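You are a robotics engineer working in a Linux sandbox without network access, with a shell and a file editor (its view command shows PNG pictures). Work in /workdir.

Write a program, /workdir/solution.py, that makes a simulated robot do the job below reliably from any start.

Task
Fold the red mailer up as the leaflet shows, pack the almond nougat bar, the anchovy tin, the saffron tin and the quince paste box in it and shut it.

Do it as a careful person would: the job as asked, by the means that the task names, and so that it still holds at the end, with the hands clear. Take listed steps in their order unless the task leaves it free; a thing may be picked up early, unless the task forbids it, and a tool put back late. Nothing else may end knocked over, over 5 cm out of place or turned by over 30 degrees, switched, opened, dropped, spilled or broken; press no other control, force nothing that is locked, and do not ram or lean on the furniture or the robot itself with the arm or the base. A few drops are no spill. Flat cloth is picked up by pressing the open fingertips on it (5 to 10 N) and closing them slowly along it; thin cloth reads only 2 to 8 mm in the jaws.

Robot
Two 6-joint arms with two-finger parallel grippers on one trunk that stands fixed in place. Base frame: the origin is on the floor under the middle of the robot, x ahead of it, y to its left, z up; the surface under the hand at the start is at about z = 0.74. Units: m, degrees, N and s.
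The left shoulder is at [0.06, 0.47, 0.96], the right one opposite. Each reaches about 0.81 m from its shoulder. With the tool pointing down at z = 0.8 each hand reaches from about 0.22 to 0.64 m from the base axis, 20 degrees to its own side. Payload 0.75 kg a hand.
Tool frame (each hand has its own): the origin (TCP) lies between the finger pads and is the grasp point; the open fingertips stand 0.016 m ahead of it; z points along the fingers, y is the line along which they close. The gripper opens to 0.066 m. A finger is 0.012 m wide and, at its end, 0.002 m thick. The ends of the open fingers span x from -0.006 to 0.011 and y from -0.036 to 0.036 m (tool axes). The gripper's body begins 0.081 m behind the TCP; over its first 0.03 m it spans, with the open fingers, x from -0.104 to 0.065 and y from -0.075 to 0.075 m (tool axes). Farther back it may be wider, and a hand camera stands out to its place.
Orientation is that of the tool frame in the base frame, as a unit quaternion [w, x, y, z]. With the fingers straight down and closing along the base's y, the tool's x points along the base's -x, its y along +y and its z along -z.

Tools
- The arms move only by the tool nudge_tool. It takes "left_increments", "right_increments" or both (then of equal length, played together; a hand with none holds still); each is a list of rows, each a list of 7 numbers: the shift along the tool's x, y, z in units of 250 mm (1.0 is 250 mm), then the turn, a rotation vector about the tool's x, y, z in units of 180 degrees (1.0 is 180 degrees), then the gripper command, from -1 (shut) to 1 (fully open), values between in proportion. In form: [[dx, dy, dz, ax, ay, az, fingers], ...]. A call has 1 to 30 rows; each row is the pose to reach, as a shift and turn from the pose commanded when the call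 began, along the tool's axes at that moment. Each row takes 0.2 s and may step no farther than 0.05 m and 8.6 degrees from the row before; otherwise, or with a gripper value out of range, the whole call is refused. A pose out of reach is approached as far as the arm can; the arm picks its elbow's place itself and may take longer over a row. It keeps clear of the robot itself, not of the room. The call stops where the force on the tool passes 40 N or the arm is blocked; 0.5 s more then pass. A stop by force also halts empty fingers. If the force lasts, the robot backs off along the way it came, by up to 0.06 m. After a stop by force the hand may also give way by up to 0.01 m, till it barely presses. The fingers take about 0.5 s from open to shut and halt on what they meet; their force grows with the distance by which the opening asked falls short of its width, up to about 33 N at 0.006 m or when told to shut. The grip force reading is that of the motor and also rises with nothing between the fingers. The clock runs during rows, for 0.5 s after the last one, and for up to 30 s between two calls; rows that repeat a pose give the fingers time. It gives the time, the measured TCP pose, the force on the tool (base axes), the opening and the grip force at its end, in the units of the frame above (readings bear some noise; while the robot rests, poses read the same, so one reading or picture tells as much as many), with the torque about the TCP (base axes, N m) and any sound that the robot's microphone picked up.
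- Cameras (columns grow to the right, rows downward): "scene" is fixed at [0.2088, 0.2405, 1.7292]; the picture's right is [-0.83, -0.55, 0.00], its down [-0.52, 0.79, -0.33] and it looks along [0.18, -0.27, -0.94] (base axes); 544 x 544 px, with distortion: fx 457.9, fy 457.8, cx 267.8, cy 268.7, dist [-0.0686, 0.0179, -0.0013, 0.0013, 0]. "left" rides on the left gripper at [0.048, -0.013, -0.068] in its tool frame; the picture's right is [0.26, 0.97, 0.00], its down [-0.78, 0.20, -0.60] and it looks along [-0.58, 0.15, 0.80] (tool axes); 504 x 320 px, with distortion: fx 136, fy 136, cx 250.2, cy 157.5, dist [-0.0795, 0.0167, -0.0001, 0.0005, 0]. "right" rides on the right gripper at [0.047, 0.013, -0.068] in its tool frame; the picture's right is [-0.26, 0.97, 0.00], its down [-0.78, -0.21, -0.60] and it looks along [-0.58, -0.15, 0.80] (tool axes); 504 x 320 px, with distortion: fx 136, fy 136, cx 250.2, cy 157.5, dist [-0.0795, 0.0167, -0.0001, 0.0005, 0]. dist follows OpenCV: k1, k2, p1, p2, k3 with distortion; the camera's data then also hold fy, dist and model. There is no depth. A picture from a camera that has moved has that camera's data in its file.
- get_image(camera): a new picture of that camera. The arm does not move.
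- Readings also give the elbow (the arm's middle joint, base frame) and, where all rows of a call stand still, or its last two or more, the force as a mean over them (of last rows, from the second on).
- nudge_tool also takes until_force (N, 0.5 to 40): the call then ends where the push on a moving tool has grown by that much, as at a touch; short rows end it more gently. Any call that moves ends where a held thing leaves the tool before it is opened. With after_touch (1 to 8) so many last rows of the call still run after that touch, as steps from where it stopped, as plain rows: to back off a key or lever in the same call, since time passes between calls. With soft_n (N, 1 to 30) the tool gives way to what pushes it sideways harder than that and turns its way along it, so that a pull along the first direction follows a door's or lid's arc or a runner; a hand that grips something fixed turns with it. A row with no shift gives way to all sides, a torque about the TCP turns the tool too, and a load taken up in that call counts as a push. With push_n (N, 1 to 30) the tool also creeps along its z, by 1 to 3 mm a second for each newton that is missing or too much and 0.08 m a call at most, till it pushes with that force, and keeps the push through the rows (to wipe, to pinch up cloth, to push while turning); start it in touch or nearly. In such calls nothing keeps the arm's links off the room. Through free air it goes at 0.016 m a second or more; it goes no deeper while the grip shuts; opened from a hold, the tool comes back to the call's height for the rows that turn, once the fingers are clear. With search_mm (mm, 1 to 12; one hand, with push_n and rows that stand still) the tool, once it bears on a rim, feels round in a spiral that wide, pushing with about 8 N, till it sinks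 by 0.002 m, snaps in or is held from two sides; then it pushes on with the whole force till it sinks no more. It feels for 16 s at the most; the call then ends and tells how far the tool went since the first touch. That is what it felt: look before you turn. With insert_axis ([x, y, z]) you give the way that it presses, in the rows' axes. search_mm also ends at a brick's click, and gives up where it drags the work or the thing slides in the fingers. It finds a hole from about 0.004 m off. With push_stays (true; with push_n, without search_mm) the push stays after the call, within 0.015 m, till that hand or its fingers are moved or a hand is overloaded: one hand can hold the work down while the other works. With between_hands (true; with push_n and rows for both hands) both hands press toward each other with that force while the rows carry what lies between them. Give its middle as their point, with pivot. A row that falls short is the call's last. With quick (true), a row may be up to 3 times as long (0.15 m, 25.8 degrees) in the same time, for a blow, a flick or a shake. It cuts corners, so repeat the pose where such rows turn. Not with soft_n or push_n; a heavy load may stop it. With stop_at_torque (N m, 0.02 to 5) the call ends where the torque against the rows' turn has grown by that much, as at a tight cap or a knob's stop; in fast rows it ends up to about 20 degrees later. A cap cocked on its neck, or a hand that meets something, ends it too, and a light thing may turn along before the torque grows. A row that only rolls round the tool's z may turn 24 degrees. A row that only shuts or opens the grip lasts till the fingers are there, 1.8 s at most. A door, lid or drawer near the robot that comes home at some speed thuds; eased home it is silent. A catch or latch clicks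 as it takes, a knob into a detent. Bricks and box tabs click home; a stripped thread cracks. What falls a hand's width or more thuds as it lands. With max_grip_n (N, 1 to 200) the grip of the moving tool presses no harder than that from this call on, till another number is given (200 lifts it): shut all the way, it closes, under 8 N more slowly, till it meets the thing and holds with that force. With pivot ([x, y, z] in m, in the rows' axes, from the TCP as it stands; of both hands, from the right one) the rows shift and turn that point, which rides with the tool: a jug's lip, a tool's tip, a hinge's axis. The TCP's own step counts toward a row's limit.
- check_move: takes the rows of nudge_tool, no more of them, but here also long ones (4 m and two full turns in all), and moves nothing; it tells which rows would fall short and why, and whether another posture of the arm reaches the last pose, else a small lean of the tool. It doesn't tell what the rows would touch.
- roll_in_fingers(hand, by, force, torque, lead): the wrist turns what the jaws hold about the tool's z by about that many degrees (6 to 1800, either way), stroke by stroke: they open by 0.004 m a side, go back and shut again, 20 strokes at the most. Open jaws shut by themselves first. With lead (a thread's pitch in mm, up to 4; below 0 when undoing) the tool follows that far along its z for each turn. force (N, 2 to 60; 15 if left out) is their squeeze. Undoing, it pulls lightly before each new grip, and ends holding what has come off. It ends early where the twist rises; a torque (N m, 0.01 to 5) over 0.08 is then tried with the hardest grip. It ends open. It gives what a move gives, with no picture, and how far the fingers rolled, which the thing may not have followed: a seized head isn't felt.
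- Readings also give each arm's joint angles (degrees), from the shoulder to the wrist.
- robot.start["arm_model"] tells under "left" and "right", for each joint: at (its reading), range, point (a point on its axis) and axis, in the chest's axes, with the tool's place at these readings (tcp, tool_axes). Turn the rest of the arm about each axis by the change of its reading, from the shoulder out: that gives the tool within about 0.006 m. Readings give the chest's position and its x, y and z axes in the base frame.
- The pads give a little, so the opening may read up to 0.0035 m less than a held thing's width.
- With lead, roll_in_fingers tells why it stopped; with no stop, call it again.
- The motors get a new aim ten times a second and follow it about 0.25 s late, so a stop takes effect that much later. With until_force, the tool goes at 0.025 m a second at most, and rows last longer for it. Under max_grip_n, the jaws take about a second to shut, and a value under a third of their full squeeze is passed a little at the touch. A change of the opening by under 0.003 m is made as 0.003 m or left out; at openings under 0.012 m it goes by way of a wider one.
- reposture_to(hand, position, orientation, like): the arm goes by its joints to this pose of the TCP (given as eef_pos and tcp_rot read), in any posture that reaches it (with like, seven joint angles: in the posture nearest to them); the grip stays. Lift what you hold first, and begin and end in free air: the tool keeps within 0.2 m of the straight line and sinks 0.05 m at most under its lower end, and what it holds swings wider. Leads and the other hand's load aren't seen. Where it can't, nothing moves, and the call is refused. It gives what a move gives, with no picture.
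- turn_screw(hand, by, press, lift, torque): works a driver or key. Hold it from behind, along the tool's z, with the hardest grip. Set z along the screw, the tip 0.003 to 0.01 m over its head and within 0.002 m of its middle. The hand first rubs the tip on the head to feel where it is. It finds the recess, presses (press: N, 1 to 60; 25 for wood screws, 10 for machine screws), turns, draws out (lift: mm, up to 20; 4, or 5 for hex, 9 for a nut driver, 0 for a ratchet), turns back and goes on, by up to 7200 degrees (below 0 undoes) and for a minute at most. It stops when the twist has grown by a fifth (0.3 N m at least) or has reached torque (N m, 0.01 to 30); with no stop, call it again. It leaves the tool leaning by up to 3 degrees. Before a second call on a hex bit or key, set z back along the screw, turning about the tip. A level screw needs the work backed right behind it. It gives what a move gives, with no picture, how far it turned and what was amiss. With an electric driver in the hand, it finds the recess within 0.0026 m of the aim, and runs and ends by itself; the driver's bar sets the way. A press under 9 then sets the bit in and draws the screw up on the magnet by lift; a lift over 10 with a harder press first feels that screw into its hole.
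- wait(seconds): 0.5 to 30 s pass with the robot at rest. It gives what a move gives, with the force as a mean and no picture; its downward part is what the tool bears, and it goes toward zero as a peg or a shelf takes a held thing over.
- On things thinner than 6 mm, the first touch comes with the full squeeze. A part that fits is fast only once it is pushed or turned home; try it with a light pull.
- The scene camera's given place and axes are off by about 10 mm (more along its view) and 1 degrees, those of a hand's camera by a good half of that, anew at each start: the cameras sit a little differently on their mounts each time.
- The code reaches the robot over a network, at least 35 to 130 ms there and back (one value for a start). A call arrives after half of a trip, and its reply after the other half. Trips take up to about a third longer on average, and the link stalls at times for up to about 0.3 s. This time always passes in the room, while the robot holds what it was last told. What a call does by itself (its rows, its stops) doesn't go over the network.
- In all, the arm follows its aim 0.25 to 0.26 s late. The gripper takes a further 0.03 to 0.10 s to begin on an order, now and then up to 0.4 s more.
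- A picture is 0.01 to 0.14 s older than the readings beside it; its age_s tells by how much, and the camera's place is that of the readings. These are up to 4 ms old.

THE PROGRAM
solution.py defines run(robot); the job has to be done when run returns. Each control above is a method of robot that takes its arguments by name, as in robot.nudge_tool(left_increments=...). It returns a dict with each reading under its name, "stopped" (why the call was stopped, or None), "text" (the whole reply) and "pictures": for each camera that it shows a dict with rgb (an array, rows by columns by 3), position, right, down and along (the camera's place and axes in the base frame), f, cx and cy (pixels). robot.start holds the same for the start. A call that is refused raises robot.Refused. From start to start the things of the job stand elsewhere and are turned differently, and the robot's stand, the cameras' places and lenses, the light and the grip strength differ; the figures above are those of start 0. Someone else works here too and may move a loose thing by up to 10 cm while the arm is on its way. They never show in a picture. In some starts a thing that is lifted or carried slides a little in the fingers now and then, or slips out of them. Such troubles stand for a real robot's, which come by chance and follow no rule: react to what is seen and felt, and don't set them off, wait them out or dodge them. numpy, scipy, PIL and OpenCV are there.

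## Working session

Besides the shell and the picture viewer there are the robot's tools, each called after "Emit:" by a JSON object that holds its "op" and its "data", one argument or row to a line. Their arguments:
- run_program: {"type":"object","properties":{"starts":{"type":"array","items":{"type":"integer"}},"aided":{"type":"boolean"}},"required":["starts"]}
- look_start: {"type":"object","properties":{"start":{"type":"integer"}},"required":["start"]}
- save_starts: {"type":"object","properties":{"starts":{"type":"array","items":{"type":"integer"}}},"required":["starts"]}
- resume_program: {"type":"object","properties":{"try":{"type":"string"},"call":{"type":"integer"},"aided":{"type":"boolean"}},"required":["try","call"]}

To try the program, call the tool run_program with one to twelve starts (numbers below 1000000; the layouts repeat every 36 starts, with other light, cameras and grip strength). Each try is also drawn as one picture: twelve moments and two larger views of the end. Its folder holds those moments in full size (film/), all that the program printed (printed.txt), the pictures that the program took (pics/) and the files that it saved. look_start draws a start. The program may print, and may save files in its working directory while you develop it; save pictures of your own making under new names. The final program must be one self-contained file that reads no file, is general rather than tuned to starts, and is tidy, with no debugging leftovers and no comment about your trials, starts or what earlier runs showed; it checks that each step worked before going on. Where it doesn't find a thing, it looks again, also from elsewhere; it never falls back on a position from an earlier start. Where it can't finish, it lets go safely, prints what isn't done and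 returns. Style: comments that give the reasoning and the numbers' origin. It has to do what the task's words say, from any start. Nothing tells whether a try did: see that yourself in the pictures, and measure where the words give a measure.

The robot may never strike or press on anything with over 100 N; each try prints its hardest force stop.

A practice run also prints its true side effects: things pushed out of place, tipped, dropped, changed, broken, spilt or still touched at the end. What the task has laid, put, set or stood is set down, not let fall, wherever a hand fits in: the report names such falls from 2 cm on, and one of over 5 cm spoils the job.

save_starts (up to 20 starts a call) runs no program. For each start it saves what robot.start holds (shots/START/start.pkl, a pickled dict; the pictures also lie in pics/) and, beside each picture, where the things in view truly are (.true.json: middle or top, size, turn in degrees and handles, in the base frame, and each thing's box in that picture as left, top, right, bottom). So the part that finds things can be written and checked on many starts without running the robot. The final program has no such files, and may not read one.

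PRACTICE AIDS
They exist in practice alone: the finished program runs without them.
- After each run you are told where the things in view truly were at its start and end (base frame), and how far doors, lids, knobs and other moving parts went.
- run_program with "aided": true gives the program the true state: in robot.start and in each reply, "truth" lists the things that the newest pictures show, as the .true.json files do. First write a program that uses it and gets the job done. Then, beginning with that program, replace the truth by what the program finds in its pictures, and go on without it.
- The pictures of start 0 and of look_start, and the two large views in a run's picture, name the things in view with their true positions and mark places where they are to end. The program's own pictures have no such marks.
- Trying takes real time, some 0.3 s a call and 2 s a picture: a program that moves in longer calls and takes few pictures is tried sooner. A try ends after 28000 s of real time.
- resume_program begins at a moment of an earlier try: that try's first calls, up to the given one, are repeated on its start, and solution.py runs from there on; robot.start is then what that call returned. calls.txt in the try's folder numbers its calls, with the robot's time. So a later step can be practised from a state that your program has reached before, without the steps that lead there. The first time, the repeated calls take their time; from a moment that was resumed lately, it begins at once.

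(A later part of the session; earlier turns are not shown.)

```bash
cd /workdir && cat p/40_mailer.py p/50_view.py
```

```text
# ---------------------------------------------------------------- the mailer's shape
# Mailer axes: origin under the middle of its floor, x toward the lid, y left, z up.
# Outlines and creases are in mm, measured on the flat blank.

def mirrored(half):
    return half + [(x, -y) for x, y in half[::-1]]


def blank():
    """name: (parent, a point of the crease, direction from the crease into the panel, outline)"""
    panels = {
        "floor": (None, (0, 0), (1, 0), mirrored([(-59, 94.9), (-59, 98.3), (59, 98.3), (59, 94.9)])),
        "front": ("floor", (-59, 0), (-1, 0), mirrored([(-106.5, 3), (-109, 7.5), (-113, 10), (-116.2, 10.5),
                                                        (-116.2, 94.9), (-59, 94.9)])),
        "back": ("floor", (59, 0), (1, 0), mirrored([(59, 94.9), (116.2, 94.9), (117, 87.1)])),
        "lid": ("back", (117, 0), (1, 0), mirrored([(117, 87.1), (231, 87.1), (231.6, 81.7)])),
        "tuck": ("lid", (231.6, 0), (1, 0), mirrored([(231.6, 81.7), (265, 81.7), (272, 80.3), (277.5, 76.5),
                                                      (281.4, 70.6), (282.8, 63.7)])),
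    }
    ear = [(61, 94.9), (61, 146), (65, 149.7), (97.8, 149.7), (111, 126), (114, 94.9)]
    wing = [(119, 87.1), (124.5, 102.5), (135.3, 115.7), (150.5, 127), (167.4, 135.8), (207, 135.8), (223, 87.1)]
    for side, s in (("left", 1), ("right", -1)):
        for name, parent, crease, outline in (
                ("front ear", "front", 94.9, [(-x, y) for x, y in ear]),
                ("back ear", "back", 94.9, ear),
                ("wing", "lid", 87.1, wing),
                ("outer", "floor", 98.3, [(-59, 98.3), (-59, 156.3), (59, 156.3), (59, 98.3)]),
                ("rim", side + " outer", 156.3, [(-55.5, 156.3), (-55.3, 163), (55.3, 163), (55.5, 156.3)]),
                ("inner", side + " rim", 163, [(-55.3, 163), (-53.6, 218.7), (53.6, 218.7), (55.3, 163)])):
            panels[f"{side} {name}"] = parent, (0, s * crease), (0, s), [(x, s * y) for x, y in outline]
    return panels


PANELS = blank()
NAMES = list(PANELS)
GRID, GRID_ORIGIN = 0.25, vec(-125, -230)   # mm: cell and corner of the map of the blank


def panel_map():
    """Which panel (its number + 1) lies at each cell of the flat blank."""
    cells = np.zeros((1680, 1840), np.uint8)
    fill = lambda outline, value: cv2.fillPoly(
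        cells, [np.round((np.array(outline) - GRID_ORIGIN)[:, ::-1] / GRID * 16).astype(np.int32)], value, shift=4)
    for i, name in enumerate(NAMES):
        fill(PANELS[name][3], i + 1)
    for sx in (1, -1):
        for sy in (1, -1):      # the slots that the tabs click into
            fill([(sx * x, sy * y) for x, y in ((18.5, 88.9), (18.5, 93.7), (43, 93.7), (43, 88.9))], 0)
    return cells


PANEL_MAP = panel_map()


def panel_at(flat):
    cell = np.round((flat[..., :2] / MM - GRID_ORIGIN) / GRID).clip(0, vec(*PANEL_MAP.shape) - 1).astype(int)
    return PANEL_MAP[cell[..., 0], cell[..., 1]].astype(int) - 1


def edge_samples():
    """Points every 4 mm along the panels' outlines, their directions, and their panels."""
    points, directions, owners = [], [], []
    for i, name in enumerate(NAMES):
        outline = np.array([(x, y, 0) for x, y in PANELS[name][3]]) * MM
        for a, b in zip(outline, np.roll(outline, -1, 0)):
            count = int(np.linalg.norm(b - a) / (4 * MM))
            for part in (np.arange(count) + 0.5) / max(count, 1):
                point = a + (b - a) * part
                beside = panel_at(point + np.outer([1, -1], np.cross(unit(b - a), Z)) * 0.6 * MM)
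                if beside.max() == i or beside.min() < 0:   # a crease is sampled once only
                    points.append(point)
                    directions.append(unit(b - a))
                    owners.append(i)
    return np.array(points), np.array(directions), np.array(owners)


EDGE_POINTS, EDGE_DIRECTIONS, EDGE_OWNERS = edge_samples()
CORNERS = np.array([(x, y, 0) for name in NAMES for x, y in PANELS[name][3]]) * MM
CORNER_OWNERS = np.array([i for i, name in enumerate(NAMES) for _ in PANELS[name][3]])
CORNER_ENDS = np.cumsum(np.bincount(CORNER_OWNERS))


def carries(crease, panel):
    return panel is not None and (panel == crease or carries(crease, PANELS[panel][0]))


CARRIES = np.array([[carries(crease, panel) for crease in NAMES] for panel in NAMES])


class Mailer:
    """Where the mailer lies and how far each crease is folded (degrees, 0 is flat)."""

    def __init__(self, x, y, yaw):
        self.place = vec(x, y, yaw)
        self.folds = dict.fromkeys(NAMES[1:], 0.0)

    def copy(self, **folds):
        other = Mailer(*self.place)
        other.folds = {**self.folds, **folds}
        return other

    @property
    def axes(self):
        return about(Z, self.place[2])

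    def point(self, x, y, z):
        """Base-frame position of a point given in mailer axes (mm)."""
        return vec(*self.place[:2], TABLE) + self.axes @ vec(x, y, z) * MM

    def frames(self):
        """For each panel: rotation and shift from the flat blank to the base frame, and its crease."""
        out = {"floor": (self.axes, self.point(0, 0, CARD / MM / 2), self.point(0, 0, 0), Z)}
        for name in NAMES[1:]:
            parent, on, into, _ = PANELS[name]
            R, t = out[parent][:2]
            on, axis = vec(*on, 0) * MM, vec(into[1], -into[0], 0)
            turned = R @ rotation(axis * np.radians(self.folds[name]))
            out[name] = turned, t + R @ on - turned @ on, t + R @ on, R @ axis
        return [np.array(part) for part in zip(*out.values())]

    def corners(self):
        turns, shifts = self.frames()[:2]
        return np.einsum("nij,nj->ni", turns[CORNER_OWNERS], CORNERS) + shifts[CORNER_OWNERS]

    def on_panel(self, name, flat, R):
        """Base-frame position and orientation of a pose given on the flat blank (mm)."""
        turn, shift = (part[NAMES.index(name)] for part in self.frames()[:2])
        return turn @ vec(*flat) * MM + shift, turn @ R

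    def cast(self, eye, rays):
        """What rays meet: 1 for a red face, 0 for a brown cut edge or nothing; and how far off."""
        red, depth = np.zeros(rays.shape[:-1]), np.full(rays.shape[:-1], np.inf)
        for i, (R, t) in enumerate(zip(*self.frames()[:2])):
            start, along = (eye - t) @ R, rays @ R
            slope = np.where(np.abs(along[..., 2]) < 1e-6, 1e-6, along[..., 2])
            for face, level in ((0, -1), (0, 0), (1, 1)):
                far = (level * np.sign(start[2]) * CARD / 2 - start[2]) / slope
                hit = (panel_at(start + along * far[..., None]) == i) & (far > 0) & (far < depth + face * 0.5 * MM)
                red[hit], depth[hit] = face, far[hit]
        return red, depth


# ---------------------------------------------------------------- seeing the mailer

class View:
    """A picture and the pose of its camera (R: columns right, down, along; eye: its place)."""

    def __init__(self, picture):
        self.rgb = picture["rgb"]
        self.R = squared_up(np.column_stack([picture["right"], picture["down"], picture["along"]]))
        self.eye = np.array(picture["position"], float)
        self.lens = np.array([[picture["f"], 0, picture["cx"]], [0, picture["fy"], picture["cy"]], [0, 0, 1]])
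        self.dist = np.array(picture["dist"], float)
        colour = cv2.GaussianBlur(self.rgb.astype(np.float32), (0, 0), 0.6) + 6
        r, g, b = np.moveaxis(colour, -1, 0)
        # Wood, greys and white have green halfway between red and blue; the board has far less.
        red = 3 * (r - 2 * g + b) / (r + g + b)
        bright = colour.max(-1)
        board = red[(red > 0.3) & (bright > 70)]
        self.red = np.clip(red / (np.median(board) if len(board) > 200 else 0.6), 0, 1)
        self.dark = (bright < 48) | ((bright < 85) & (self.red < 0.6) & (r - b < 0.25 * r))     # the grippers
        grey = np.ptp(colour, axis=-1) < 0.12 * bright                                          # the arms
        votes = np.where(self.dark | grey, -0.05, np.clip(2 * self.red - 1, -1, 1)).astype(np.float32)
        self.votes = cv2.resize(votes, None, fx=0.5, fy=0.5, interpolation=cv2.INTER_AREA)
        self.votes /= max(np.maximum(self.votes, 0).sum(), 1500)

    def project(self, points):
        local = (points - self.eye) @ self.R
        x, y = np.moveaxis(local[..., :2] / np.maximum(local[..., 2:], 1e-3), -1, 0)
        k1, k2, p1, p2, _ = self.dist
        r2 = x * x + y * y
        radial = 1 + k1 * r2 + k2 * r2 * r2
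        bent = np.stack([x * radial + 2 * p1 * x * y + p2 * (r2 + 2 * x * x),
                         y * radial + 2 * p2 * x * y + p1 * (r2 + 2 * y * y)], -1)
        return bent * self.lens.diagonal()[:2] + self.lens[:2, 2]

    def rays(self, pixels):
        flat = cv2.undistortPointsIter(pixels.reshape(-1, 1, 2).astype(float), self.lens, self.dist, None, None,
                                       (cv2.TERM_CRITERIA_COUNT, 12, 0)).reshape(pixels.shape)
        rays = np.concatenate([flat, np.ones_like(flat[..., :1])], -1) @ self.R.T
        return rays / np.linalg.norm(rays, axis=-1, keepdims=True)

    def inside(self, pixels, margin=0):
        return ((pixels >= margin) & (pixels <= vec(*self.red.shape[::-1]) - 1 - margin)).all(-1)

    def sample(self, image, pixels):
        return ndimage.map_coordinates(image.astype(np.float32), [pixels[..., 1], pixels[..., 0]], order=1, mode="nearest")

    def shift(self, twist):
        self.eye, self.R = self.eye + twist[:3], rotation(twist[3:]) @ self.R

    def overlap(self, corners):
        """How much red, less other things, lies within the outlines of these panels; in units of the red in view."""
        mask = np.zeros(self.votes.shape, np.uint8)
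        local = (corners - self.eye) @ self.R
        # The lens model holds only within the picture, so far-off corners are drawn in to its border.
        local[:, 2] = np.maximum(local[:, 2], np.linalg.norm(local[:, :2], axis=1) / 2.6)
        pixels = np.round(((self.project(local @ self.R.T + self.eye) + 0.5) / 2 - 0.5) * 16).astype(np.int32)
        for outline in np.split(pixels, CORNER_ENDS[:-1]):
            cv2.fillPoly(mask, [outline], 1, shift=4)
        return cv2.mean(self.votes, mask)[0] * cv2.countNonZero(mask)

    def match(self, mailer, reach):
        """Look for the mailer's edges up to `reach` pixels from where the model has them.

        Across each edge the model's profile of redness is slid along the picture's. Gives, for
        the edges that should show, their panel, whether they were found, by how many pixels
        they are off, their place, and how their picture moves as that place does."""
        turns, shifts = mailer.frames()[:2]
        points = np.einsum("nij,nj->ni", turns[EDGE_OWNERS], EDGE_POINTS) + shifts[EDGE_OWNERS]
        pixels = self.project(points)
        keep = self.inside(pixels, 4) & ((points - self.eye) @ self.R[:, 2] > 0.02)
        points, pixels, owners = points[keep], pixels[keep], EDGE_OWNERS[keep]
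        if not keep.any():
            return owners, np.zeros(0, bool), np.zeros(0), points, points
        moves = np.stack([self.project(points + axis * 1e-4) - pixels for axis in (X, Y, Z)], -1) / 1e-4
        along = np.einsum("nij,njk,nk->ni", moves, turns[owners], EDGE_DIRECTIONS[keep])
        across = along[:, ::-1] * vec(1, -1) / (np.linalg.norm(along, axis=1, keepdims=True) + 1e-9)
        line = lambda half: pixels[:, None] + across[:, None] * np.arange(-half, half + 0.01, 0.25)[:, None]
        red, depth = mailer.cast(self.eye, self.rays(line(4.5)))
        open_view = depth[:, 16:21].max(1) > np.linalg.norm(points - self.eye, axis=1) - 6 * MM
        profile = ndimage.gaussian_filter1d(red, 3.6, axis=1, mode="nearest")
        slide = lambda image: np.lib.stride_tricks.sliding_window_view(self.sample(image, line(4.5 + reach)), 37, axis=1)
        cost = ((slide(self.red) - profile[:, None]) ** 2).mean(-1) / (profile.var(1, keepdims=True) + 0.004)
        offsets = np.linspace(-reach, reach, cost.shape[1])
        hidden = slide(self.dark).mean(-1) > 0.12
        best = (cost + hidden * 9 + 0.15 * (offsets / reach) ** 2).argmin(1).clip(1, len(offsets) - 2)
        before, least, after = (cost[np.arange(len(best)), best + i] for i in (-1, 0, 1))
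        off = offsets[best] + (0.125 * (before - after) / np.maximum(before - 2 * least + after, 1e-6)).clip(-0.25, 0.25)
        found = (least < 0.55) & (least <= np.minimum(before, after) + 0.01) & ~hidden[np.arange(len(best)), best]
        shows = open_view & (np.ptp(profile, axis=1) > 0.45) & (found | ~hidden[:, len(offsets) // 2])
        return [part[shows] for part in (owners, found, off, points, np.einsum("ni,nij->nj", across, moves))]


def fit_outline(mailer, views, place_spread, fold_spreads):
    """Coarse fit: try steps of shrinking size, and keep those that lay the model over more red."""
    spreads = np.r_[place_spread, list(fold_spreads.values())]
    start = np.r_[mailer.place, [mailer.folds[name] for name in fold_spreads]]

    def score(x):
        values = start + x * spreads
        mailer.place = values[:3]
        mailer.folds.update(zip(fold_spreads, values[3:]))
        corners = mailer.corners()
        return sum(view.overlap(corners) for view in views) - 0.002 * x @ x

    x, random = np.zeros(len(start)), np.random.default_rng(0)
    best = score(x)
    for size in np.geomspace(1, 0.08, 10):
        for step in np.vstack([np.eye(len(x)), random.normal(size=(len(x), len(x))) / np.sqrt(len(x))]) * size:
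            for sign in (1, -1):
                while (tried := score(x + sign * step)) > best:
                    x, best = x + sign * step, tried
    return score(x)


def fit(mailer, views, place_spread, fold_spreads, reaches=(8, 5, 3, 2)):
    """Move the model and the cameras so that its edges meet those in the pictures.

    place_spread (m, m, degrees), fold_spreads (degrees by crease) and each view's `spread`
    (m, radians) say how far each may be off beforehand. Returns, by panel, how many edge
    points should show and how many were met, and the information matrix of the unknowns."""
    free = [NAMES.index(name) for name in fold_spreads]
    spreads = np.r_[place_spread, list(fold_spreads.values()), np.concatenate([np.repeat(v.spread, 3) for v in views])]
    moved = np.zeros(len(spreads))
    for reach in reaches:
        _, _, pivots, axes = mailer.frames()
        rows, misses, shown, met = [], [], np.zeros(len(NAMES)), np.zeros(len(NAMES))
        for i, view in enumerate(views):
            owners, found, off, points, gains = view.match(mailer, reach)
            np.add.at(shown, owners, 1)
            np.add.at(met, owners[found & (np.abs(off) < 1.5)], 1)
            owners, off, points, gains = owners[found], off[found], points[found], gains[found]
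            J = np.zeros((len(off), len(spreads)))
            J[:, :2] = gains[:, :2]
            for column, crease in enumerate([0] + free, 2):
                J[:, column] = (np.cross(axes[crease], points - pivots[crease]) * gains).sum(1) \
                    * CARRIES[owners, crease] * np.pi / 180
            first = 3 + len(free) + 6 * i
            J[:, first:first + 6] = -np.c_[gains, np.cross(points - view.eye, gains)]
            rows.append(J * spreads)
            misses.append(off)
        J, miss, step = np.vstack(rows), np.concatenate(misses), np.zeros(len(spreads))
        for scale in np.geomspace(reach, max(0.5, reach / 6), 8):
            # Neighbouring points err together, so each counts as no better than a pixel.
            weights = 1 / (1 + ((miss - J @ step) / scale) ** 2) ** 2 / max(1, reach / 3) ** 2
            information = J.T @ (J * weights[:, None]) + np.eye(len(spreads))
            step = np.linalg.solve(information, J.T @ (miss * weights) - moved)
        moved += step
        step = step * spreads
        mailer.place += step[:3]
        for name, change in zip(fold_spreads, step[3:]):
            mailer.folds[name] += change
        for view, twist in zip(views, step[3 + len(free):].reshape(-1, 6)):
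            view.shift(twist)
    return dict(zip(NAMES, shown)), dict(zip(NAMES, met)), information / np.outer(spreads + 1e-12, spreads + 1e-12)
```

```bash
cd /workdir && cat p/60_watch.py p/70_fold.py
```

```text
class Watcher(Mover):
    """Keeps track of the mailer, and learns the arms' and cameras' errors from pictures of it."""

    def __init__(self, robot):
        super().__init__(robot)
        self.mailer = None
        self.scene = None       # place and axes of the scene camera, once fitted

    def view(self, arm=None):
        """A new picture from a hand, or from the scene camera."""
        name = arm.name if arm else "scene"
        view = View(self.robot.get_image(camera=name)["pictures"][name])
        if arm:
            view.eye, view.R = arm.camera(arm.joints(self.reply))
        elif self.scene:
            view.eye, view.R = self.scene
        view.spread = (0.0007, 0.003) if arm else (0.001, 0.002)
        return view

    def park(self, *arms):
        """Hands high and to their own sides, where they hide little."""
        places = {arm: vec(0.30, np.sign(arm.shoulder[1]) * 0.42, 1.0) for arm in arms}
        self.travel({arm: (p, arm.natural(p, 0), 1) for arm, p in places.items()})

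    def find_blank(self, views):
        """Rough place of the flat blank: slide its shape over the red seen on the table's plane."""
        cell = 0.005
        xs, ys = np.arange(0, 0.85, cell), np.arange(-0.5, 0.75, cell)
        plane = np.stack([*np.meshgrid(xs, ys, indexing="ij"), np.full((len(xs), len(ys)), TABLE)], -1)
        votes = np.zeros(plane.shape[:2], np.float32)
        for view in views:
            pixels = view.project(plane)
            seen = view.inside(pixels) & ((plane - view.eye) @ view.R[:, 2] > 0.05)
            votes += seen * (1 - view.sample(view.dark, pixels)) * (view.sample(view.red, pixels) - 0.3)
        span = np.arange(-60, 61) * cell
        around = np.stack([*np.meshgrid(span, span, indexing="ij"), np.zeros((121, 121))], -1)
        best = 0, None
        for yaw in range(-45, 46, 3):
            shape = (panel_at(around @ about(Z, yaw)) >= 0).astype(np.float32)
            score = cv2.filter2D(votes, -1, shape * 2 - cv2.dilate(shape, np.ones((9, 9))), borderType=cv2.BORDER_CONSTANT)
            i, j = np.unravel_index(score.argmax(), score.shape)
            best = max(best, (score[i, j] / shape.sum(), Mailer(xs[i], ys[j], yaw)), key=lambda pair: pair[0])
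        return best[1] if best[0] > 0.2 else None

    def calibrate(self):
        """Picture the flat blank from varied postures, and fit each arm's errors to what is seen."""
        # Each shot: place over the blank (m), and the tool's tilt, roll and lean (degrees).
        shots = {self.left: [(-0.02, 0, 0.20, 0, -40, 0), (-0.02, 0.10, 0.12, 10, 0, 20), (0, -0.08, 0.12, 20, -70, 0),
                             (0, 0, 0.14, 10, -90, -30), (0.03, 0.16, 0.10, -10, 10, -35), (0.06, 0.08, 0.11, -20, 90, 0),
                             (0.04, 0.10, 0.10, 0, 130, 25), (0, 0, 0.07, 0, 0, 0)],
                 self.right: [(0, -0.20, 0.20, 15, 0, 0), (0, -0.22, 0.12, 15, -120, 0), (0.03, -0.20, 0.10, 10, -40, 25),
                              (0.04, -0.25, 0.15, 5, 20, -25), (0.04, -0.16, 0.12, 20, 80, 0), (0, -0.14, 0.13, 25, 150, 0),
                              (0, -0.10, 0.08, 20, 0, 0)]}
        seen = []
        for arm, poses in shots.items():
            for x, y, z, tilt, roll, lean in poses:
                p = vec(max(self.mailer.place[0] + x, 0.3), self.mailer.place[1] + y, TABLE + z)
                self.travel({arm: (p, self.reachable(arm, p, tilt, roll, lean), 1)})
                view = self.view(arm)
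                view.spread = 0.02, 0.06
                shown, met, information = fit(self.mailer, [view], (0, 0, 0), {}, (22, 15, 9, 5, 3, 2, 2))
                if sum(met.values()) > max(80, 0.45 * sum(shown.values())):
                    spread = np.linalg.inv(information[3:, 3:]) + np.diag([0.0005 ** 2] * 3 + [0.0015 ** 2] * 3)
                    seen.append((arm, arm.joints(self.reply), view, np.linalg.cholesky(np.linalg.inv(spread)).T))
                    misfit = self.fit_errors(seen)
            self.park(arm)
        return len(seen) >= 12 and misfit < 2.5

    def fit_errors(self, seen):
        """Fit the arms' errors and the blank's place to the camera poses found. Returns the misfit."""
        arms, middle = (self.left, self.right), self.mailer.point(0, 0, 0)
        # Joints read up to some degrees wrong, and the cameras sit up to a centimetre off.
        spreads = np.r_[0.02, 0.02, 0.05, np.tile(np.repeat([0.02, 0.04, 0.002, 0.005, 0.008, 0.012], [3, 3, 3, 2, 3, 3]), 2)]

        def moved(view, x):
            turn = rotation(Z * x[2])
            return middle + vec(*x[:2], 0) + turn @ (view.eye - middle), turn @ view.R

        def misses(x):
            parts = [x / spreads]
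            for arm, q, view, weights in seen:
                (eye, R), (true_eye, true_R) = arm.camera(q, x[3:].reshape(2, -1)[arms.index(arm)]), moved(view, x)
                parts.append(weights @ np.r_[eye - true_eye, rotvec(R @ true_R.T)])
            return np.concatenate(parts)

        x = np.r_[0, 0, 0, self.left.errors, self.right.errors]
        for _ in range(2):
            miss = misses(x)
            J = np.column_stack([misses(x + step) - miss for step in np.eye(len(x)) * 1e-4]) / 1e-4
            x = x - np.linalg.lstsq(J, miss, rcond=None)[0]
        misfit = np.mean(misses(x)[len(x):] ** 2)
        self.left.errors, self.right.errors = x[3:].reshape(2, -1)
        self.mailer.place += vec(*x[:2], np.degrees(x[2]))
        for _, _, view, _ in seen:
            view.eye, view.R = moved(view, x)
        return misfit

    def reachable(self, arm, p, tilt, roll=0.0, lean=0.0, point=np.zeros(3)):
        """The natural orientation, tilted further if the tool's `point` can't reach p otherwise."""
        for more in range(0, 61, 4):
            R = arm.natural(p, tilt + more, roll, lean)
            q = arm.posture(p - R @ point - Z * 0.01, R)
            if q is not None and q[1] < arm.limits[1, 1] - 0.07:
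                return R
        raise Failed(f"the {arm.name} hand can't reach {p.round(3)}")

    def settle_in(self):
        """Find the blank and calibrate on it; again if it has been moved meanwhile."""
        self.take_over(self.left)
        self.take_over(self.right)
        views = [View(picture) for picture in self.robot.start["pictures"].values()]
        for _ in range(3):
            self.mailer = self.find_blank(views)
            self.park(self.right) if self.mailer else self.park(self.left, self.right)
            if self.mailer and self.calibrate():
                view = self.view()
                view.spread = 0.012, 0.018
                fit(self.mailer, [view], (0, 0, 0), {}, (14, 8, 5, 3, 2, 2))
                self.scene = view.eye, view.R
                return
            self.left.errors, self.right.errors = np.zeros((2, 17))
            views = [self.view(), self.view(self.left), self.view(self.right)]
        raise Failed("the flat mailer wasn't found")

    def look(self, arms, folds=None, moved=0.005):
        """Update the mailer from new pictures (None among `arms` is the scene camera).

        `folds` and `moved` tell how far creases (degrees) and the place (m) may be from the model's."""
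        folds = {**{name: 3 for name, angle in self.mailer.folds.items() if abs(angle) > 3}, **(folds or {})}
        self.views = [self.view(arm) for arm in arms]
        fit_outline(self.mailer, self.views, (moved, moved, moved * 400), folds)
        self.shown, self.met, _ = fit(self.mailer, self.views, (0.004, 0.004, 2), {name: max(3, spread / 2) for name, spread in folds.items()},
                                      (9, 6, 4, 2, 2))


# ---------------------------------------------------------------- folding
# The board's creases keep about 0.56 of a bend beyond 12 degrees, so a panel that is to stay
# square has to be bent nearly double.

OPEN = 0.066
SIDES = {"left": 1, "right": -1}
WALLS = {"back": 1, "front": -1}
RIM_HEIGHT = 60.6   # mm: top of a finished side wall


def pad(side, opening=OPEN):
    """The end of one finger's pad, in tool axes."""
    return TIP + Y * side * opening / 2


def jaws(opening):
    """The gripper command for an opening (m)."""
    return float(np.clip(2 * opening / OPEN - 1, -1, 1))


class Job(Watcher):

    def __init__(self, robot):
        super().__init__(robot)
        self.holding = None     # the arm that presses the mailer down
        self.locked = set()     # the sides whose tabs are home

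    def at(self, place, R, point, fingers=None):
        """Way point that puts the tool's `point` at `place` (mm), with both place and R in mailer axes."""
        R = self.mailer.axes @ R
        return self.mailer.point(*place) - R @ point, R, fingers

    def felt(self, arm, point):
        """Where the tool's `point` is, in mailer axes (mm)."""
        p, R = self.where(arm)
        return self.mailer.axes.T @ (p + R @ point - self.mailer.point(0, 0, 0)) / MM

    def rise(self, arm, height=0.13, fingers=None):
        p, R = arm.pose(arm.aim)
        self.go({arm: [(vec(*p[:2], max(p[2], TABLE + height)), R, fingers)]}, hold=0)

    def survey(self, folds=None, moved=0.005):
        """Look at the mailer from the left, and from above, without turning the wrist over."""
        arm, flipped = self.left, self.left.aim[4] < 0
        if flipped:
            p, R = self.mailer.point(-20, 0, 140) + Y * 0.21, tool_frame(vec(0.1, -0.55, -1), -X)
        else:
            p, R = self.mailer.point(-50, 0, 150) + Y * 0.19, tool_frame(-Z, vec(1, 0.5 * cosd(self.mailer.place[2]), 0))
        self.travel({arm: (p, R, 1)}, flipped)
        self.look([arm, None], folds, moved)

    def press(self, arm, p, R, force):
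        """Bring the fingertips down on what lies at this pose."""
        self.go({arm: [(p + Z * 0.012, R, None)]}, hold=0)
        self.go({arm: [(p + Z * 0.001, R, None), (*arm.pressing(p, R, -Z * force), None)]}, step=0.004)

    def hold_down(self, arm, side, force=14):
        """Press both fingertips on one side's flap, or on its rim, so that the mailer can't slide or turn."""
        if self.holding:
            return
        s, done = SIDES[side], side in self.locked
        # On the rim the wide side of the gripper is turned outward, to leave room for the other hand.
        spot, roll = (vec(0, s * 96, RIM_HEIGHT), -1) if done else (vec(0, s * 185, CARD / MM), 1)
        for tilt in range(5, 56, 5):
            p, R, _ = self.at(spot, tool_frame(-Y * s * sind(tilt) - Z * cosd(tilt), X * s * roll), TIP + X * 0.005 * roll)
            q = arm.posture(p - Z * 0.015, R)
            if q is not None and q[1] < arm.limits[1, 1] - 0.05:
                break
        self.travel({arm: (p + Z * 0.08 + self.mailer.axes @ Y * s * 0.03, R, 1)})
        self.press(arm, p, R, force)
        self.holding = arm

    def let_up(self):
        if self.holding:
            arm, self.holding = self.holding, None
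            p, R = self.where(arm)
            self.go({arm: [(p + Z * 0.008, R, None)]}, step=0.006, hold=0)
            self.go({arm: [(p + Z * 0.09 - R[:, 2] * 0.04, R, None)]}, hold=0)
            self.park(arm)

    def drag(self, *places):
        """Slide the mailer through these places: by its front wall, or, while that lies flat,
        with the open fingertips pressed on its floor."""
        arm, wall, goal = self.left, self.mailer.folds["front"] > 60, places[-1] - self.mailer.place
        if np.linalg.norm(goal[:2]) < 0.012 and abs(goal[2]) < 5:
            return
        self.let_up()

        def pose(place, roll):
            mailer = Mailer(*place)
            R = mailer.axes @ tool_frame(-Z + X * 0.03 * wall, X * roll)
            return mailer.point(*((-60, 0, 25) if wall else (-22, 0, CARD / MM))) - R @ TIP, R

        # Of the two ways to hold the hand, take the one that keeps the wrist's roll in its range.
        roll = min((1, -1), key=lambda roll: 9 if (q := arm.posture(*pose(self.mailer.place, roll))) is None
                   else abs(q[5] + np.radians(goal[2]) / 2))
        over = lambda: self.mailer.point(-62, 0, 146)
        self.travel({arm: (over() + vec(0, 0.24, 0.04), pose(self.mailer.place, roll)[1], 0.2 if wall else 1)})
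        self.go({arm: [(over(), None, None)]})
        self.look([arm])
        p, R = pose(self.mailer.place, roll)
        path = []
        for start, end in zip((self.mailer.place, *places), places):
            count = 4 + int(max(np.linalg.norm((end - start)[:2]) / 0.012, abs(end[2] - start[2]) / 4.5))
            path += [pose(start + (end - start) * part, roll) for part in np.sin(np.linspace(0, np.pi / 2, count)) ** 2]
        self.go({arm: [(p + Z * 0.05, R, None)]}, hold=0)
        if wall:
            self.go({arm: [(p, R, None), (p, R, -0.3), (p, R, -0.7), (p, R, -1)]}, hold=2)
            self.go({arm: [(*step, None) for step in path]}, hold=2)
        else:
            self.press(arm, p, R, 8)
            self.go({arm: [(*arm.pressing(*step, -Z * 8), None) for step in path]}, hold=2)
        self.mailer.place = places[-1].copy()
        p, R = self.where(arm)
        self.go({arm: [(p, R, -0.7), (p, R, -0.3)] if wall else [(p + Z * 0.008, R, None)]}, step=0.006, hold=1)
        self.go({arm: [(p + Z * 0.05, R, None), (over(), R, None), (over() + vec(0, 0.2, 0.03), R, None)]}, hold=0)
        self.survey(moved=0.015)

    def peel(self, arm, edge, inward, radius, finger, force=5):
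        """Lift a flat flap by 60 degrees: push a fingertip against its cut edge, and carry that up by friction."""
        R, point = tool_frame(inward * sind(18) - Z * cosd(18), -finger * inward), pad(finger)
        at = lambda ahead, z: self.at(edge + inward * ahead + Z * z, R, point, 1)
        height = lambda: self.felt(arm, point)[2]
        self.travel({arm: at(-50, 140)})
        self.go({arm: [at(-15, 50)]})
        self.look([arm])
        # The edge is only 2.6 mm high, so the table is felt for first, and then met again lightly:
        # a fingertip that presses on it sticks.
        self.go({arm: [at(-5, 14)]}, hold=0)
        self.go({arm: [at(-4, 6), at(-4, -0.8)]}, step=0.005)
        table = height()
        self.go({arm: [at(-4, 10)]}, hold=0)
        self.go({arm: [at(-4, table + 2.5)]}, step=0.004)
        low = 2 * table + 2.9 - height()
        self.go({arm: [at(-4, low)]}, step=0.002)
        # Pushing with the waist joint alone leaves the height as it is.
        way = unit(np.cross(Z, at(0, 0)[0] - arm.shoulder))
        way *= np.sign(way @ self.mailer.axes @ inward)
        pushing = lambda ahead, z, push: (*arm.pressing(*at(ahead, z)[:2], push, point), 1)
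        for _ in range(3):
            self.go({arm: [pushing(-4, low, way * (force + 1))]}, step=0.003)
            tip(self, arm, point, f'pushed table {table:.1f}')
            if (self.felt(arm, point) - edge) @ inward > -1.2:
                break
            low += 0.4
        self.go({arm: [pushing(radius * (1 - cosd(a)), table + radius * sind(a), force * (way * cosd(a) - Z * sind(a) / 2))
                       for a in range(4, 61, 4)]}, step=0.003, hold=0)
        return R

    def lift_ear(self, wall):
        """Bend a flat wall's left ear up, so that the fingers can get under it."""
        arm, ear, x = self.left, f"left {wall} ear", WALLS[wall] * 80
        self.hold_down(self.right, "right")
        R = self.peel(arm, vec(x, 149.7, 0), -Y, 55, 1)
        self.go({arm: [self.at(vec(x, 158, 60), R, pad(1)), self.at(vec(x, 165, 75), R, pad(1))]}, step=0.015)
        self.mailer.folds[ear] = 25
        self.look([arm], {ear: 20})

    def fold_wall(self, wall, place):
        """Clamp a wall's raised left ear and turn the wall over, while the table bears the floor.

        Once the wall stands, the mailer is carried along to `place`."""
        arm, ear, k = self.left, f"left {wall} ear", WALLS[wall]
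        start, grip = self.mailer.place.copy(), tool_frame(-Y * cosd(20) - X * k * sind(20), -Z * k)

        def holding(angle, fingers=-1.0, carried=1.0):
            # The ear's own crease is bent so that the gripper's body stays off the table.
            bend = np.interp(angle, (0, 30, 60, 90, 120, 135, 152), (52, 48, 30, 5, -3, -18, -30))
            mailer = self.mailer.copy(**{wall: angle, ear: bend})
            mailer.place = start + (place - start) * carried
            p, R = mailer.on_panel(ear, (k * 92, 112, -1.3 * (fingers > -1)), grip)
            return p - R @ pad(k, OPEN * (1 + fingers) / 2) + Z * 0.003 * sind(angle) ** 2, R, fingers

        p, R, _ = holding(0, 0.3, 0)
        out = self.mailer.axes @ Y
        self.go({arm: [(arm.pose(arm.aim)[0] + out * 0.05 + Z * 0.1, None, None)]}, hold=0)
        self.travel({arm: (p + out * 0.09 + Z * 0.13, holding(15, 0.3, 0)[1], 0.3)}, flipped=True)
        self.go({arm: [(p + out * 0.055 - Z * 0.005, R, None)]}, hold=0)
        self.go({arm: [(p + out * 0.02 - Z * 0.005, R, None), (p, R, None)]}, step=0.012, hold=0)
        self.go({arm: [holding(0, fingers, 0) for fingers in (0, -0.3, -0.6, -0.9, -1)]}, hold=2)
        print('width', self.reply['left_grip_width'])
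        self.let_up()
        self.go({arm: [holding(a, carried=np.clip((a - 40) / 50, 0, 1)) for a in range(10, 121, 10)]}, hold=0)
        self.go({arm: [holding(135), holding(152)]})
        self.reply = self.robot.wait(seconds=25)    # a crease that is held goes on setting
        self.go({arm: [holding(a) for a in (135, 120, 100, 90)]}, hold=0)
        self.mailer.place = place.copy()
        p, R, _ = holding(85)
        self.go({arm: [(p, R, -0.8), (p, R, -0.4), (p - R[:, 2] * 0.05 + Z * 0.02, R, None)]}, step=0.015, hold=0)
        self.mailer.folds.update({wall: 83, ear: 3})
        self.survey({wall: 8, ear: 10, f"right {wall} ear": 8}, 0.015)

    def crease(self, arm, panel, heights, dips, radius=42):
        """Fold an ear or a wing from the side: sweep it round with one fingertip, then pinch it to its wall.

        The fingertip starts low and far from the crease, or it would push the wall over instead."""
        wall, (_, y), (_, s), _ = PANELS[panel]
        k = WALLS.get(wall, 1)
        finger = -s * k     # with the gripper's wide side up, this one is nearer to the box's middle

        def at(out, inside, opening, force=np.zeros(3), lean=0.0):
            height, dip = (np.interp(-out, (-20, 10), ends) for ends in (heights, dips))
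            grip = tool_frame(-Y * s * cosd(dip) - X * k * sind(dip), -Z * s * k)
            p, R = self.mailer.copy(**{wall: 87 + lean}).on_panel(wall, (k * height, y + s * out, inside), grip)
            point = pad(finger, opening * MM)
            return *arm.pressing(p - R @ point, R, R @ grip.T @ force, point), jaws(opening * MM)

        def around(angle, gap, force=0.0, lean=0.0):
            r = np.interp(angle, (80, 140), (radius, 24))
            out, inside = r * cosd(angle) + 2 * sind(angle), r * sind(angle) - 2 * cosd(angle)
            return at(out, inside, max(inside, radius * (angle < 91)) + gap, force * vec(0, -s * sind(angle), max(0, cosd(angle))), lean)

        # The finger's back is a wedge of 25 degrees, so it has to start that much behind the panel.
        behind = min(self.mailer.folds[panel] - 35, 30)
        outside = lambda: at(75, radius * sind(behind) - 3, 20)
        p, R, _ = outside()
        self.travel({arm: (p + Z * 0.06 - R[:, 2] * 0.03, R, jaws(0.02))}, flipped=True)
        self.go({arm: [outside(), at(radius + 4, radius * sind(behind) - 3, 20)]}, step=0.02, hold=0)
        self.go({arm: [around(a, 12, 2.5 * np.clip(a / 60, 0, 1)) for a in np.linspace(behind + 10, 90, 9)]}, hold=0)
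        # From here on the other finger backs the wall.
        self.go({arm: [around(a, 4, 3) for a in (100, 110, 120, 130, 140)] + [around(150, -4, lean=6)]}, hold=2)
        self.reply = self.robot.wait(seconds=2)
        peek(self, arm.name); print(wall_of(self, panel))
        # It stays there while the jaws open, so that the wall is left as upright as its crease allows.
        self.go({arm: [around(a, 0, lean=8) for a in (140, 125, 110, 95)]}, step=0.015)
        peek(self, arm.name); print(wall_of(self, panel))
        self.go({arm: [at(0, radius, radius + 10), at(25, radius, radius + 10), at(75, radius, radius + 10)]}, step=0.015)
        self.mailer.folds[panel] = 88
        self.survey({panel: 15, wall: 5})

    def on_flap(self, side, x, outer, curl, depth, R, point, fingers):
        """Way point with the tool's `point` on the back of the inner wall, `depth` mm in from its edge."""
        rim = np.interp(curl, (0, 130, 160, 175, 180), (0, 97, 92, 68, 68))
        mailer = self.mailer.copy(**{side + " outer": outer, side + " rim": rim, side + " inner": curl - rim})
        p = mailer.on_panel(side + " inner", (x, SIDES[side] * (218.7 - depth), -1.3), R)[0]
        return p - self.mailer.axes @ R @ point, self.mailer.axes @ R, fingers

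    def curl_flap(self, side):
        """Raise a flat side flap and curl it over, so that it stays standing."""
        arm, s = self.left, SIDES[side]
        R = self.peel(arm, vec(-31, s * 222.8, 0), -Y * s, 64, 1)
        # The hand leans away from the lid more and more as it nears it.
        at = lambda outer, curl, depth: self.on_flap(side, -31, outer, curl, depth, about(Y, -min(20, outer / 3) * (s > 0)) @ R, pad(1), 1)
        self.go({arm: [at(0, 72, 10), at(8, 80, 15), at(25, 82, 15), at(45, 85, 15)]}, step=0.008, hold=0)
        self.go({arm: [at(60, 85, 15), at(75, 80, 15), at(86, 75, 15)]}, step=0.012)
        peek(self, 'left'); tip(self, arm, pad(1))
        p, R_out, _ = at(40, 35, 15)
        self.go({arm: [at(75, 65, 15), at(60, 50, 15), (p, R_out, 1), (p + Z * 0.06 + self.mailer.axes @ Y * s * 0.02, R_out, 1)]}, step=0.02)
        self.mailer.folds.update({side + " outer": 45, side + " rim": 21, side + " inner": 5})
        self.survey({side + " outer": 10, side + " rim": 6, side + " inner": 6})

    def roll_flap(self, side):
        """Push the standing flap over the ears with one fingertip, then pinch its tabs home."""
        arm, s, folds = self.left, SIDES[side], self.mailer.folds
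        R = tool_frame(-Z, -Y)

        def at(outer, curl, opening=66, depth=5):
            turned = about(Z, np.interp(outer, (60, 88), (12 * (s > 0), 0))) @ R
            return self.on_flap(side, -16, outer, curl, depth, turned, pad(s, opening * MM), jaws(opening * MM))

        outer, curl = folds[side + " outer"], folds[side + " rim"] + folds[side + " inner"]
        p, turned, _ = at(outer, curl, depth=15)
        out = self.mailer.axes @ Y * s
        self.travel({arm: (p + out * 0.035 + Z * 0.06, turned, 1)})
        self.go({arm: [(p + out * 0.025, turned, 1)]}, hold=0)
        self.go({arm: [at(outer + 8, curl + 15, depth=15), at(62, 75, depth=12), at(75, 88, depth=8), at(86, 102), at(90, 115), at(90, 130, 64)]}, step=0.012, hold=0)
        self.go({arm: [at(90, 140, 52), at(90, 150, 40), at(90, 158, 31), at(90, 168, 20), at(90, 180, 0)]}, step=0.008, hold=5)
        peek(self, 'left'); print(self.reply['left_grip_width'])
        # The tabs now ride on the floor. Squeezed, the wall can't sink, so the grip is eased
        # while the fingers stroke it down.
        p, turned = self.where(arm)
        for _ in range(3):
            self.go({arm: [(p, turned, jaws(0.0088))]}, hold=9)
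            heard = self.reply.get("heard", "")
            self.go({arm: [(p - Z * 0.005, turned, None)]}, step=0.002, hold=3)
            peek(self, 'left'); print(self.reply['left_grip_width'], self.reply['left_gripper_force'])
            if "click" in heard + self.reply.get("heard", ""):
                break
            self.go({arm: [(p - Z * 0.005, turned, jaws(0.0125))]}, hold=3)
            self.go({arm: [(p, turned, None)]}, step=0.003)
        self.go({arm: [(p, turned, -0.5), (p, turned, -0.2), (p + Z * 0.07, turned, None), (p + Z * 0.12 + out * 0.05, turned, None)]}, step=0.02)
        folds.update({side + " outer": 90, side + " rim": 82, side + " inner": 98})
        self.locked.add(side)
        self.survey({side + " outer": 10, side + " rim": 10, side + " inner": 10})
```

```bash
cd /workdir && cat exp/h4.py src/dev.py src/dev3.py src/a2.py pv.py dry.py
```

```text
def main(b):
    L,Rr=b.left,b.right
    if not RESUME: b.settle_in(); b.mailer.place[:]=(.416,.17,-2); b.mailer.folds.update({'front':86,'back':86,'left back ear':92,'left front ear':92})
    else:
        p,R=b.where(L); b.go({L:[(p+Z*.07,R,None),(p+Z*.12+Y*.05,R,None)]})
    b.mailer.folds.update({'left outer':90,'left rim':82,'left inner':98,'left back ear':90,'left front ear':90}); b.locked.add('left')
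    w=lambda:print('walls',wall_of(b,'right front ear'),wall_of(b,'right back ear'))
    y=b.mailer.place[1]
    b.drag(vec(.415,y,-180),vec(.415,max(.10,tray_y(b)+.14),-182)); truth(b)
    b.hold_down(Rr,'left'); peek(b,'right')
    b.crease(L,'right back ear',(59+28,59+39),(27,20)); truth(b); w()
    b.crease(L,'right front ear',(59+22,59+28),(32,28)); truth(b); w()
    b.curl_flap('right'); truth(b); w()
    b.roll_flap('right'); truth(b); w()
import pickle, time, os, sys, traceback
np.set_printoptions(precision=4, suppress=True, linewidth=160)
class Spy:
    """logs every call; keeps the newest truth"""
    def __init__(s,robot):
        s.r=robot; s.start=robot.start; s.Refused=robot.Refused; s.log=[]; s.T={}; s.n=0; s.owner=None; s.seen={}
        s.note(robot.start,'start',{})
    def note(s,r,kind,kw):
        for t in r.get('truth') or []: s.T[t['name']]=t; s.seen[t['name']]=s.n
        s.log.append(dict(n=s.n,kind=kind,kw={k:v for k,v in kw.items() if 'incr' not in k},r={k:v for k,v in r.items() if k!='pictures'},T=dict(s.T),pics=r.get('pictures') or {},
            state=None))
    def snap(s):
        if s.owner is not None:
            try: s.log[-1]['state']=pickle.dumps(s.owner.dev_state())
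            except Exception as e: print('snap',e)
    def __getattr__(s,k):
        f=getattr(s.r,k)
        def g(**kw):
            (k=='get_image') and s.snap(); r=f(**kw); s.n+=1; s.note(r,k,kw)
            if r.get('stopped'): print('STOP',s.n,r['stopped'][:60])
            elif 'out of reach' in r.get('text',''): print('REACH',s.n,[(a,b) for a,b in r.items() if 'reach' in a])
            odd={a:b for a,b in r.items() if not a.startswith(('left','right','chest')) and a not in('stopped','text','time','truth','pictures') and a not in s.start}
            if odd and k!='get_image': print('NOTE',s.n,str(odd)[:200])
            return r
        return g
def dev_state(b):
    st={k:v for k,v in b.__dict__.items() if k not in('robot','reply','left','right','mailer','views')}
    st['holding']=b.holding.name if getattr(b,'holding',None) else None
    st['dev_reply']={k:v for k,v in b.reply.items() if k not in('pictures','truth')}
    return dict(st=st,left=b.left.__dict__,right=b.right.__dict__,mailer=b.mailer.__dict__ if b.mailer else None)
def dev_load(b,d):
    b.__dict__.update(d['st']); b.left.__dict__.update(d['left']); b.right.__dict__.update(d['right'])
    b.holding=getattr(b,b.holding) if getattr(b,'holding',None) else None
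    if d['mailer']: b.mailer=Mailer(0,0,0); b.mailer.__dict__.update(d['mailer'])
TN={'front':'front wall','back':'back wall','lid':'lid','tuck':'tuck flap'}
for sd in('left','right'):
    for k,v in(('front ear','front ear'),('back ear','back ear'),('wing','lid wing'),('outer','outer wall'),('rim','wall top'),('inner','inner wall')): TN[f'{sd} {k}']=f'{sd} {v}'
short=lambda n:''.join(w[0] for w in n.split()).upper() if ' ' in n else n
def truth(b,tag='',since=None):
    spy=b.robot; m=spy.T.get('red mailer'); since=spy.n-3 if since is None else since; out=[]
    for k,n in TN.items():
        t=spy.T.get('red mailer '+n); e=b.mailer.folds[k]
        if t and spy.seen['red mailer '+n]>=since and (abs(t['now'])>1.5 or abs(e)>1.5): out.append(f"{short(k)} {t['now']:.0f}/{e:.0f}")
    if m: print(f"#{spy.n} {tag}: box {m['centre']} yaw {m['yaw']+90:.0f} tilt {m['tilt']} est {b.mailer.place.round(3)}",', '.join(out))
def tip(b,arm,pt,tag=''):
    m=b.mailer; p,R=b.where(arm); p2,R2=arm.pose(arm.aim); o=m.point(0,0,0)
    print(f'#{b.robot.n} {tag} at',(m.axes.T@(p+R@pt-o)/MM).round(1),'aim',(m.axes.T@(p2+R2@pt-o)/MM).round(1),'F',np.round(b.reply[arm.name+'_wrist_force']))
def peek(b,*cams):
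    n=b.robot.n
    for c in cams: b.robot.get_image(camera=c)
    truth(b,'peek',n+1)
def _snapping(f):
    def g(b,*a,**k):
        b.robot.snap(); return f(b,*a,**k)
    return g
Mover.go=_snapping(Mover.go); Mover.travel=_snapping(Mover.travel)
def run(robot):
    spy=Spy(robot); t0=time.time(); b=Job.__new__(Job) if RESUME else Job(spy); spy.owner=b; Job.dev_state=dev_state
    if RESUME:
        b.robot,b.reply,b.left,b.right=spy,spy.start,Arm.__new__(Arm),Arm.__new__(Arm)
        L=pickle.load(open(f'/workdir/runs/{RESUME[0]}/log.pkl','rb')); e=[x for x in L if x['n']==int(RESUME[1])][0]
        dev_load(b,pickle.loads(e['state'])); spy.n=e['n']; spy.T={**e['T'],**spy.T}; spy.seen={k:0 for k in spy.T}; spy.log[0]['n']=spy.n
        if 'left_eef_pos' not in b.reply: b.reply=getattr(b,'dev_reply',None) or [x['r'] for x in L if x['n']<=spy.n and 'left_eef_pos' in x['r']][-1]
    try: main(b)
    except SystemExit: pass
    except Exception: print("FAIL",[(f.name,f.lineno) for f in traceback.extract_tb(sys.exc_info()[2]) if f.name!="g"][1:],repr(sys.exc_info()[1])[:200])
    finally:
        spy.snap(); pickle.dump(spy.log,open('log.pkl','wb')); print('real',round(time.time()-t0))
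HULL=np.array([(x,y,z) for x in(-25,25) for y in(-78,78) for z in(-69,-94)]+[(65,y,z) for y in(-35,35) for z in(-65,-100)]+[(-104,y,z) for y in(-30,30) for z in(-85,-115)]+[(x,y,-39) for x in(-26,30) for y in(-29,29)])*MM
def clear(p,R): return ((HULL@R.T+p)[:,2].min()-TABLE)/MM
def grip_on(m,name,tipflat,Rflat,pt=TIP):
    Rs,ts=m.frames()[:2]; i=NAMES.index(name); R=Rs[i]@Rflat
    return Rs[i]@(vec(*tipflat)*MM)+ts[i]-R@pt,R
def ang(b,n): return b.robot.T['red mailer '+TN[n]]['now']
def tray_y(b):
    t=b.robot.T['black treats tray']; a=t['yaw']
    return t['centre'][1]+abs(sind(a))*t['size'][0]/2+abs(cosd(a))*t['size'][1]/2
def wall_of(b,n='left lid wing'):
    T=b.robot.T; m=T['red mailer']; a=about(Z,-(m['yaw']+90))@np.array(T['red mailer '+n]['axis']); return round(np.degrees(np.arctan2(np.hypot(a[1],a[2]),a[0])),1)
import glob,pickle,os,sys,time,json
exec(''.join(open(f).read() for f in sorted(glob.glob('/workdir/p/*.py'))))
np.set_printoptions(precision=2, suppress=True, linewidth=170)
def LOG(run):
    if run=='.': run=sorted(os.listdir('/workdir/runs'))[-1]
    return pickle.load(open(f'/workdir/runs/{run}/log.pkl','rb'))
def sv(n,im): cv2.imwrite(f'/workdir/v/{n}.png',np.ascontiguousarray(im[:,:,::-1]))
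def grid(ims,n):
    h=max(i.shape[0] for i in ims); w=max(i.shape[1] for i in ims)
    ims=[np.pad(i,((0,h-i.shape[0]),(0,w-i.shape[1]),(0,0))) for i in ims]
    while len(ims)%n: ims.append(ims[0]*0)
    return np.vstack([np.hstack(ims[i:i+n]) for i in range(0,len(ims),n)])
def overlay(v,m,k=1.5,txt=''):
    im=cv2.resize(v.rgb,None,fx=k,fy=k,interpolation=cv2.INTER_CUBIC)
    o,f,off,P,g=v.match(m,2)
    for u,ok in zip(v.project(P),f&(abs(off)<1.5)): cv2.circle(im,tuple(((u+.5)*k-.5).round().astype(int)),1,(0,255,0) if ok else (0,0,255),-1)
    cv2.putText(im,txt,(4,16),0,.55,(255,255,0),2); return im
exec(open('/workdir/src/dev3.py').read().split('def _snapping')[0]); exec('HULL='+open('/workdir/src/dev3.py').read().split('HULL=')[1])
def state(L,n):
    e=[x for x in L if x['n']<=n and x['state']][-1]; b=Job.__new__(Job); b.left,b.right=Arm.__new__(Arm),Arm.__new__(Arm); dev_load(b,pickle.loads(e['state']))
    b.reply=[x['r'] for x in L if x['n']<=n and 'left_eef_pos' in x['r']][-1]; return b
def views(L,*ns):
    out=[]
    for n in ns:
        e=[x for x in L if x['n']==n][0]; b=state(L,n); c=list(e['pics'])[0]
        class Rb:
            def get_image(s,camera): return dict(pictures=e['pics'])
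        b.robot=Rb(); out.append(b.view(getattr(b,c,None) if c!='scene' else None))
    return out
def tfolds(L,n):
    T=[x for x in L if x['n']==n][0]['T']; m=T['red mailer']
    return Mailer(*m['centre'][:2],m['yaw']+90).copy(**{k:T['red mailer '+v]['now'] for k,v in TN.items() if 'red mailer '+v in T})
def fs(m): return f'{m.place.round(3).tolist()} '+', '.join(f'{short(k)} {v:.0f}' for k,v in m.folds.items() if abs(v)>1.5)
exec(open('/workdir/src/col.py').read())
#!/usr/bin/env python3
import sys; sys.path.insert(0,'/workdir/src')
from an import *
run=sorted(os.listdir('/workdir/runs'))[-1] if sys.argv[1]=='.' else sys.argv[1]
L=LOG(run); want=[int(a) for a in sys.argv[2:]]; ims=[]
for e in L[1:]:
    for c,p in e['pics'].items():
        if want and e['n'] not in want: continue
        im=p['rgb'].copy()
        if c=='scene':
            m=e['T'].get('red mailer'); u=proj(p,np.array(m['centre'])+A(0.03,0,.03)) if m else A(272,272)
            x=int(np.clip(u[0]-126,0,544-252)); y=int(np.clip(u[1]-80,0,544-160)); im=cv2.resize(im[y:y+160,x:x+252],None,fx=2,fy=2,interpolation=cv2.INTER_CUBIC)
        cv2.putText(im,f"{e['n']} {c}",(4,16),0,0.55,(255,255,0),2); ims.append(im)
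sv('a',grid(ims,3 if len(ims)!=4 else 2))
#!/usr/bin/env python3
"""dry.py [-g] START...: run solution.py on a kinematic stand-in (catches reach errors and typos); -g prints clearances"""
import sys,pickle,json,os,numpy as np
sys.path.insert(0,'/workdir'); import solution as S
G='-g' in sys.argv; args=[a for a in sys.argv[1:] if a!='-g']
if G:
    exec(open('/workdir/src/col.py').read(),S.__dict__)
class Fake:
    class Refused(Exception): pass
    def __init__(s,n):
        s.start=pickle.load(open(f'/workdir/shots/{n}/start.pkl','rb')); T={}
        for c in('scene','left','right'):
            for t in json.load(open(f'/workdir/shots/{n}/pics/000_{c}.true.json'))['things']: T[t['name']]=t
        s.start['truth']=list(T.values()); s.r=dict(s.start); s.r['stopped']=None; s.r['text']=''; s.A={h:S.Arm(s.start,h) for h in('left','right')}; s.t=0; s.worst={}
    def put(s,h,p,R,q=None,f=1):
        a=s.A[h]; q=a.solve(p,R,a.aim if q is None else q); a.aim=q; a.commanded=(p,R)
        s.r=dict(s.r); s.r[h+'_eef_pos']=list(p); s.r[h+'_tcp_rot']=S.to_quat(R); s.r[h+'_joint angles']=list(np.insert(np.degrees(q),2,0)); s.r['time']=s.t
        if G and p[2]<1.0:
            for w in S.gaps(s.b.mailer,p,R,f,hand=1 if h=='left' else -1,limit=5).split():
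                k,v=w.split(':'); s.worst[k]=min(s.worst.get(k,99),int(v))
            if p[2]<.86 and S.minx(p,R,f)<.22: s.worst['minx']=min(s.worst.get('minx',9),S.minx(p,R,f))
            if abs(q[4])<.2: s.worst['J5']=min(s.worst.get('J5',99),round(abs(np.degrees(q[4]))))
    def tell(s,h):
        fr=sys._getframe(); names=[]
        while fr: 
            if fr.f_code.co_filename.endswith('solution.py') and fr.f_code.co_name not in('g','go','play','run','main','travel','take_over'): names.append(f'{fr.f_code.co_name}:{fr.f_lineno}')
            fr=fr.f_back
        w={k:v for k,v in s.worst.items() if not(k[0]=='f' and 'table' in k)}
        if G: print(' ',names[::-1][:2],h,np.degrees(s.A[h.strip('*')].aim).round().astype(int).tolist(),' '.join(f'{k}:{v}' for k,v in w.items()))
        s.worst={}
    def nudge_tool(s,**k):
        for h in s.A:
            rows=k.get(h+'_increments')
            if rows:
                p,R=s.A[h].commanded; assert len(rows)<=30
                for r in rows: r=np.array(r); s.put(h,p+R@r[:3]*.25,R@S.rotation(r[3:6]*np.pi),f=r[6])
                n=len(rows); s.r[h+'_grip_width']=max(.002,.033*(r[6]+1)); s.tell(h)
        s.t+=.2*n+.6; return s.r
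    def reposture_to(s,hand,position,orientation,like=None):
        s.t+=2; s.put(hand,np.array(position),S.from_quat(orientation),np.radians(like)[S.JOINTS]); s.tell('*'+hand); return s.r
    def get_image(s,camera): return dict(pictures={camera:s.start['pictures'][camera]})
    def wait(s,seconds): s.t+=seconds; return s.r
os.chdir('/tmp'); S.tip=S.peek=S.truth=S.wall_of=lambda *a,**k:None; S.RESUME=[]
for n in args:
    f=Fake(int(n)); m=[t for t in f.start["truth"] if t["name"]=="red mailer"][0]
    S.Job.settle_in=lambda b:(setattr(f,'b',b),setattr(b,"mailer",S.Mailer(*m["centre"][:2],m["yaw"]+90)),b.park(b.left,b.right)); S.Job.look=lambda *a,**k:None; S.run(f); print('start',n,'sim time',round(f.t))
```

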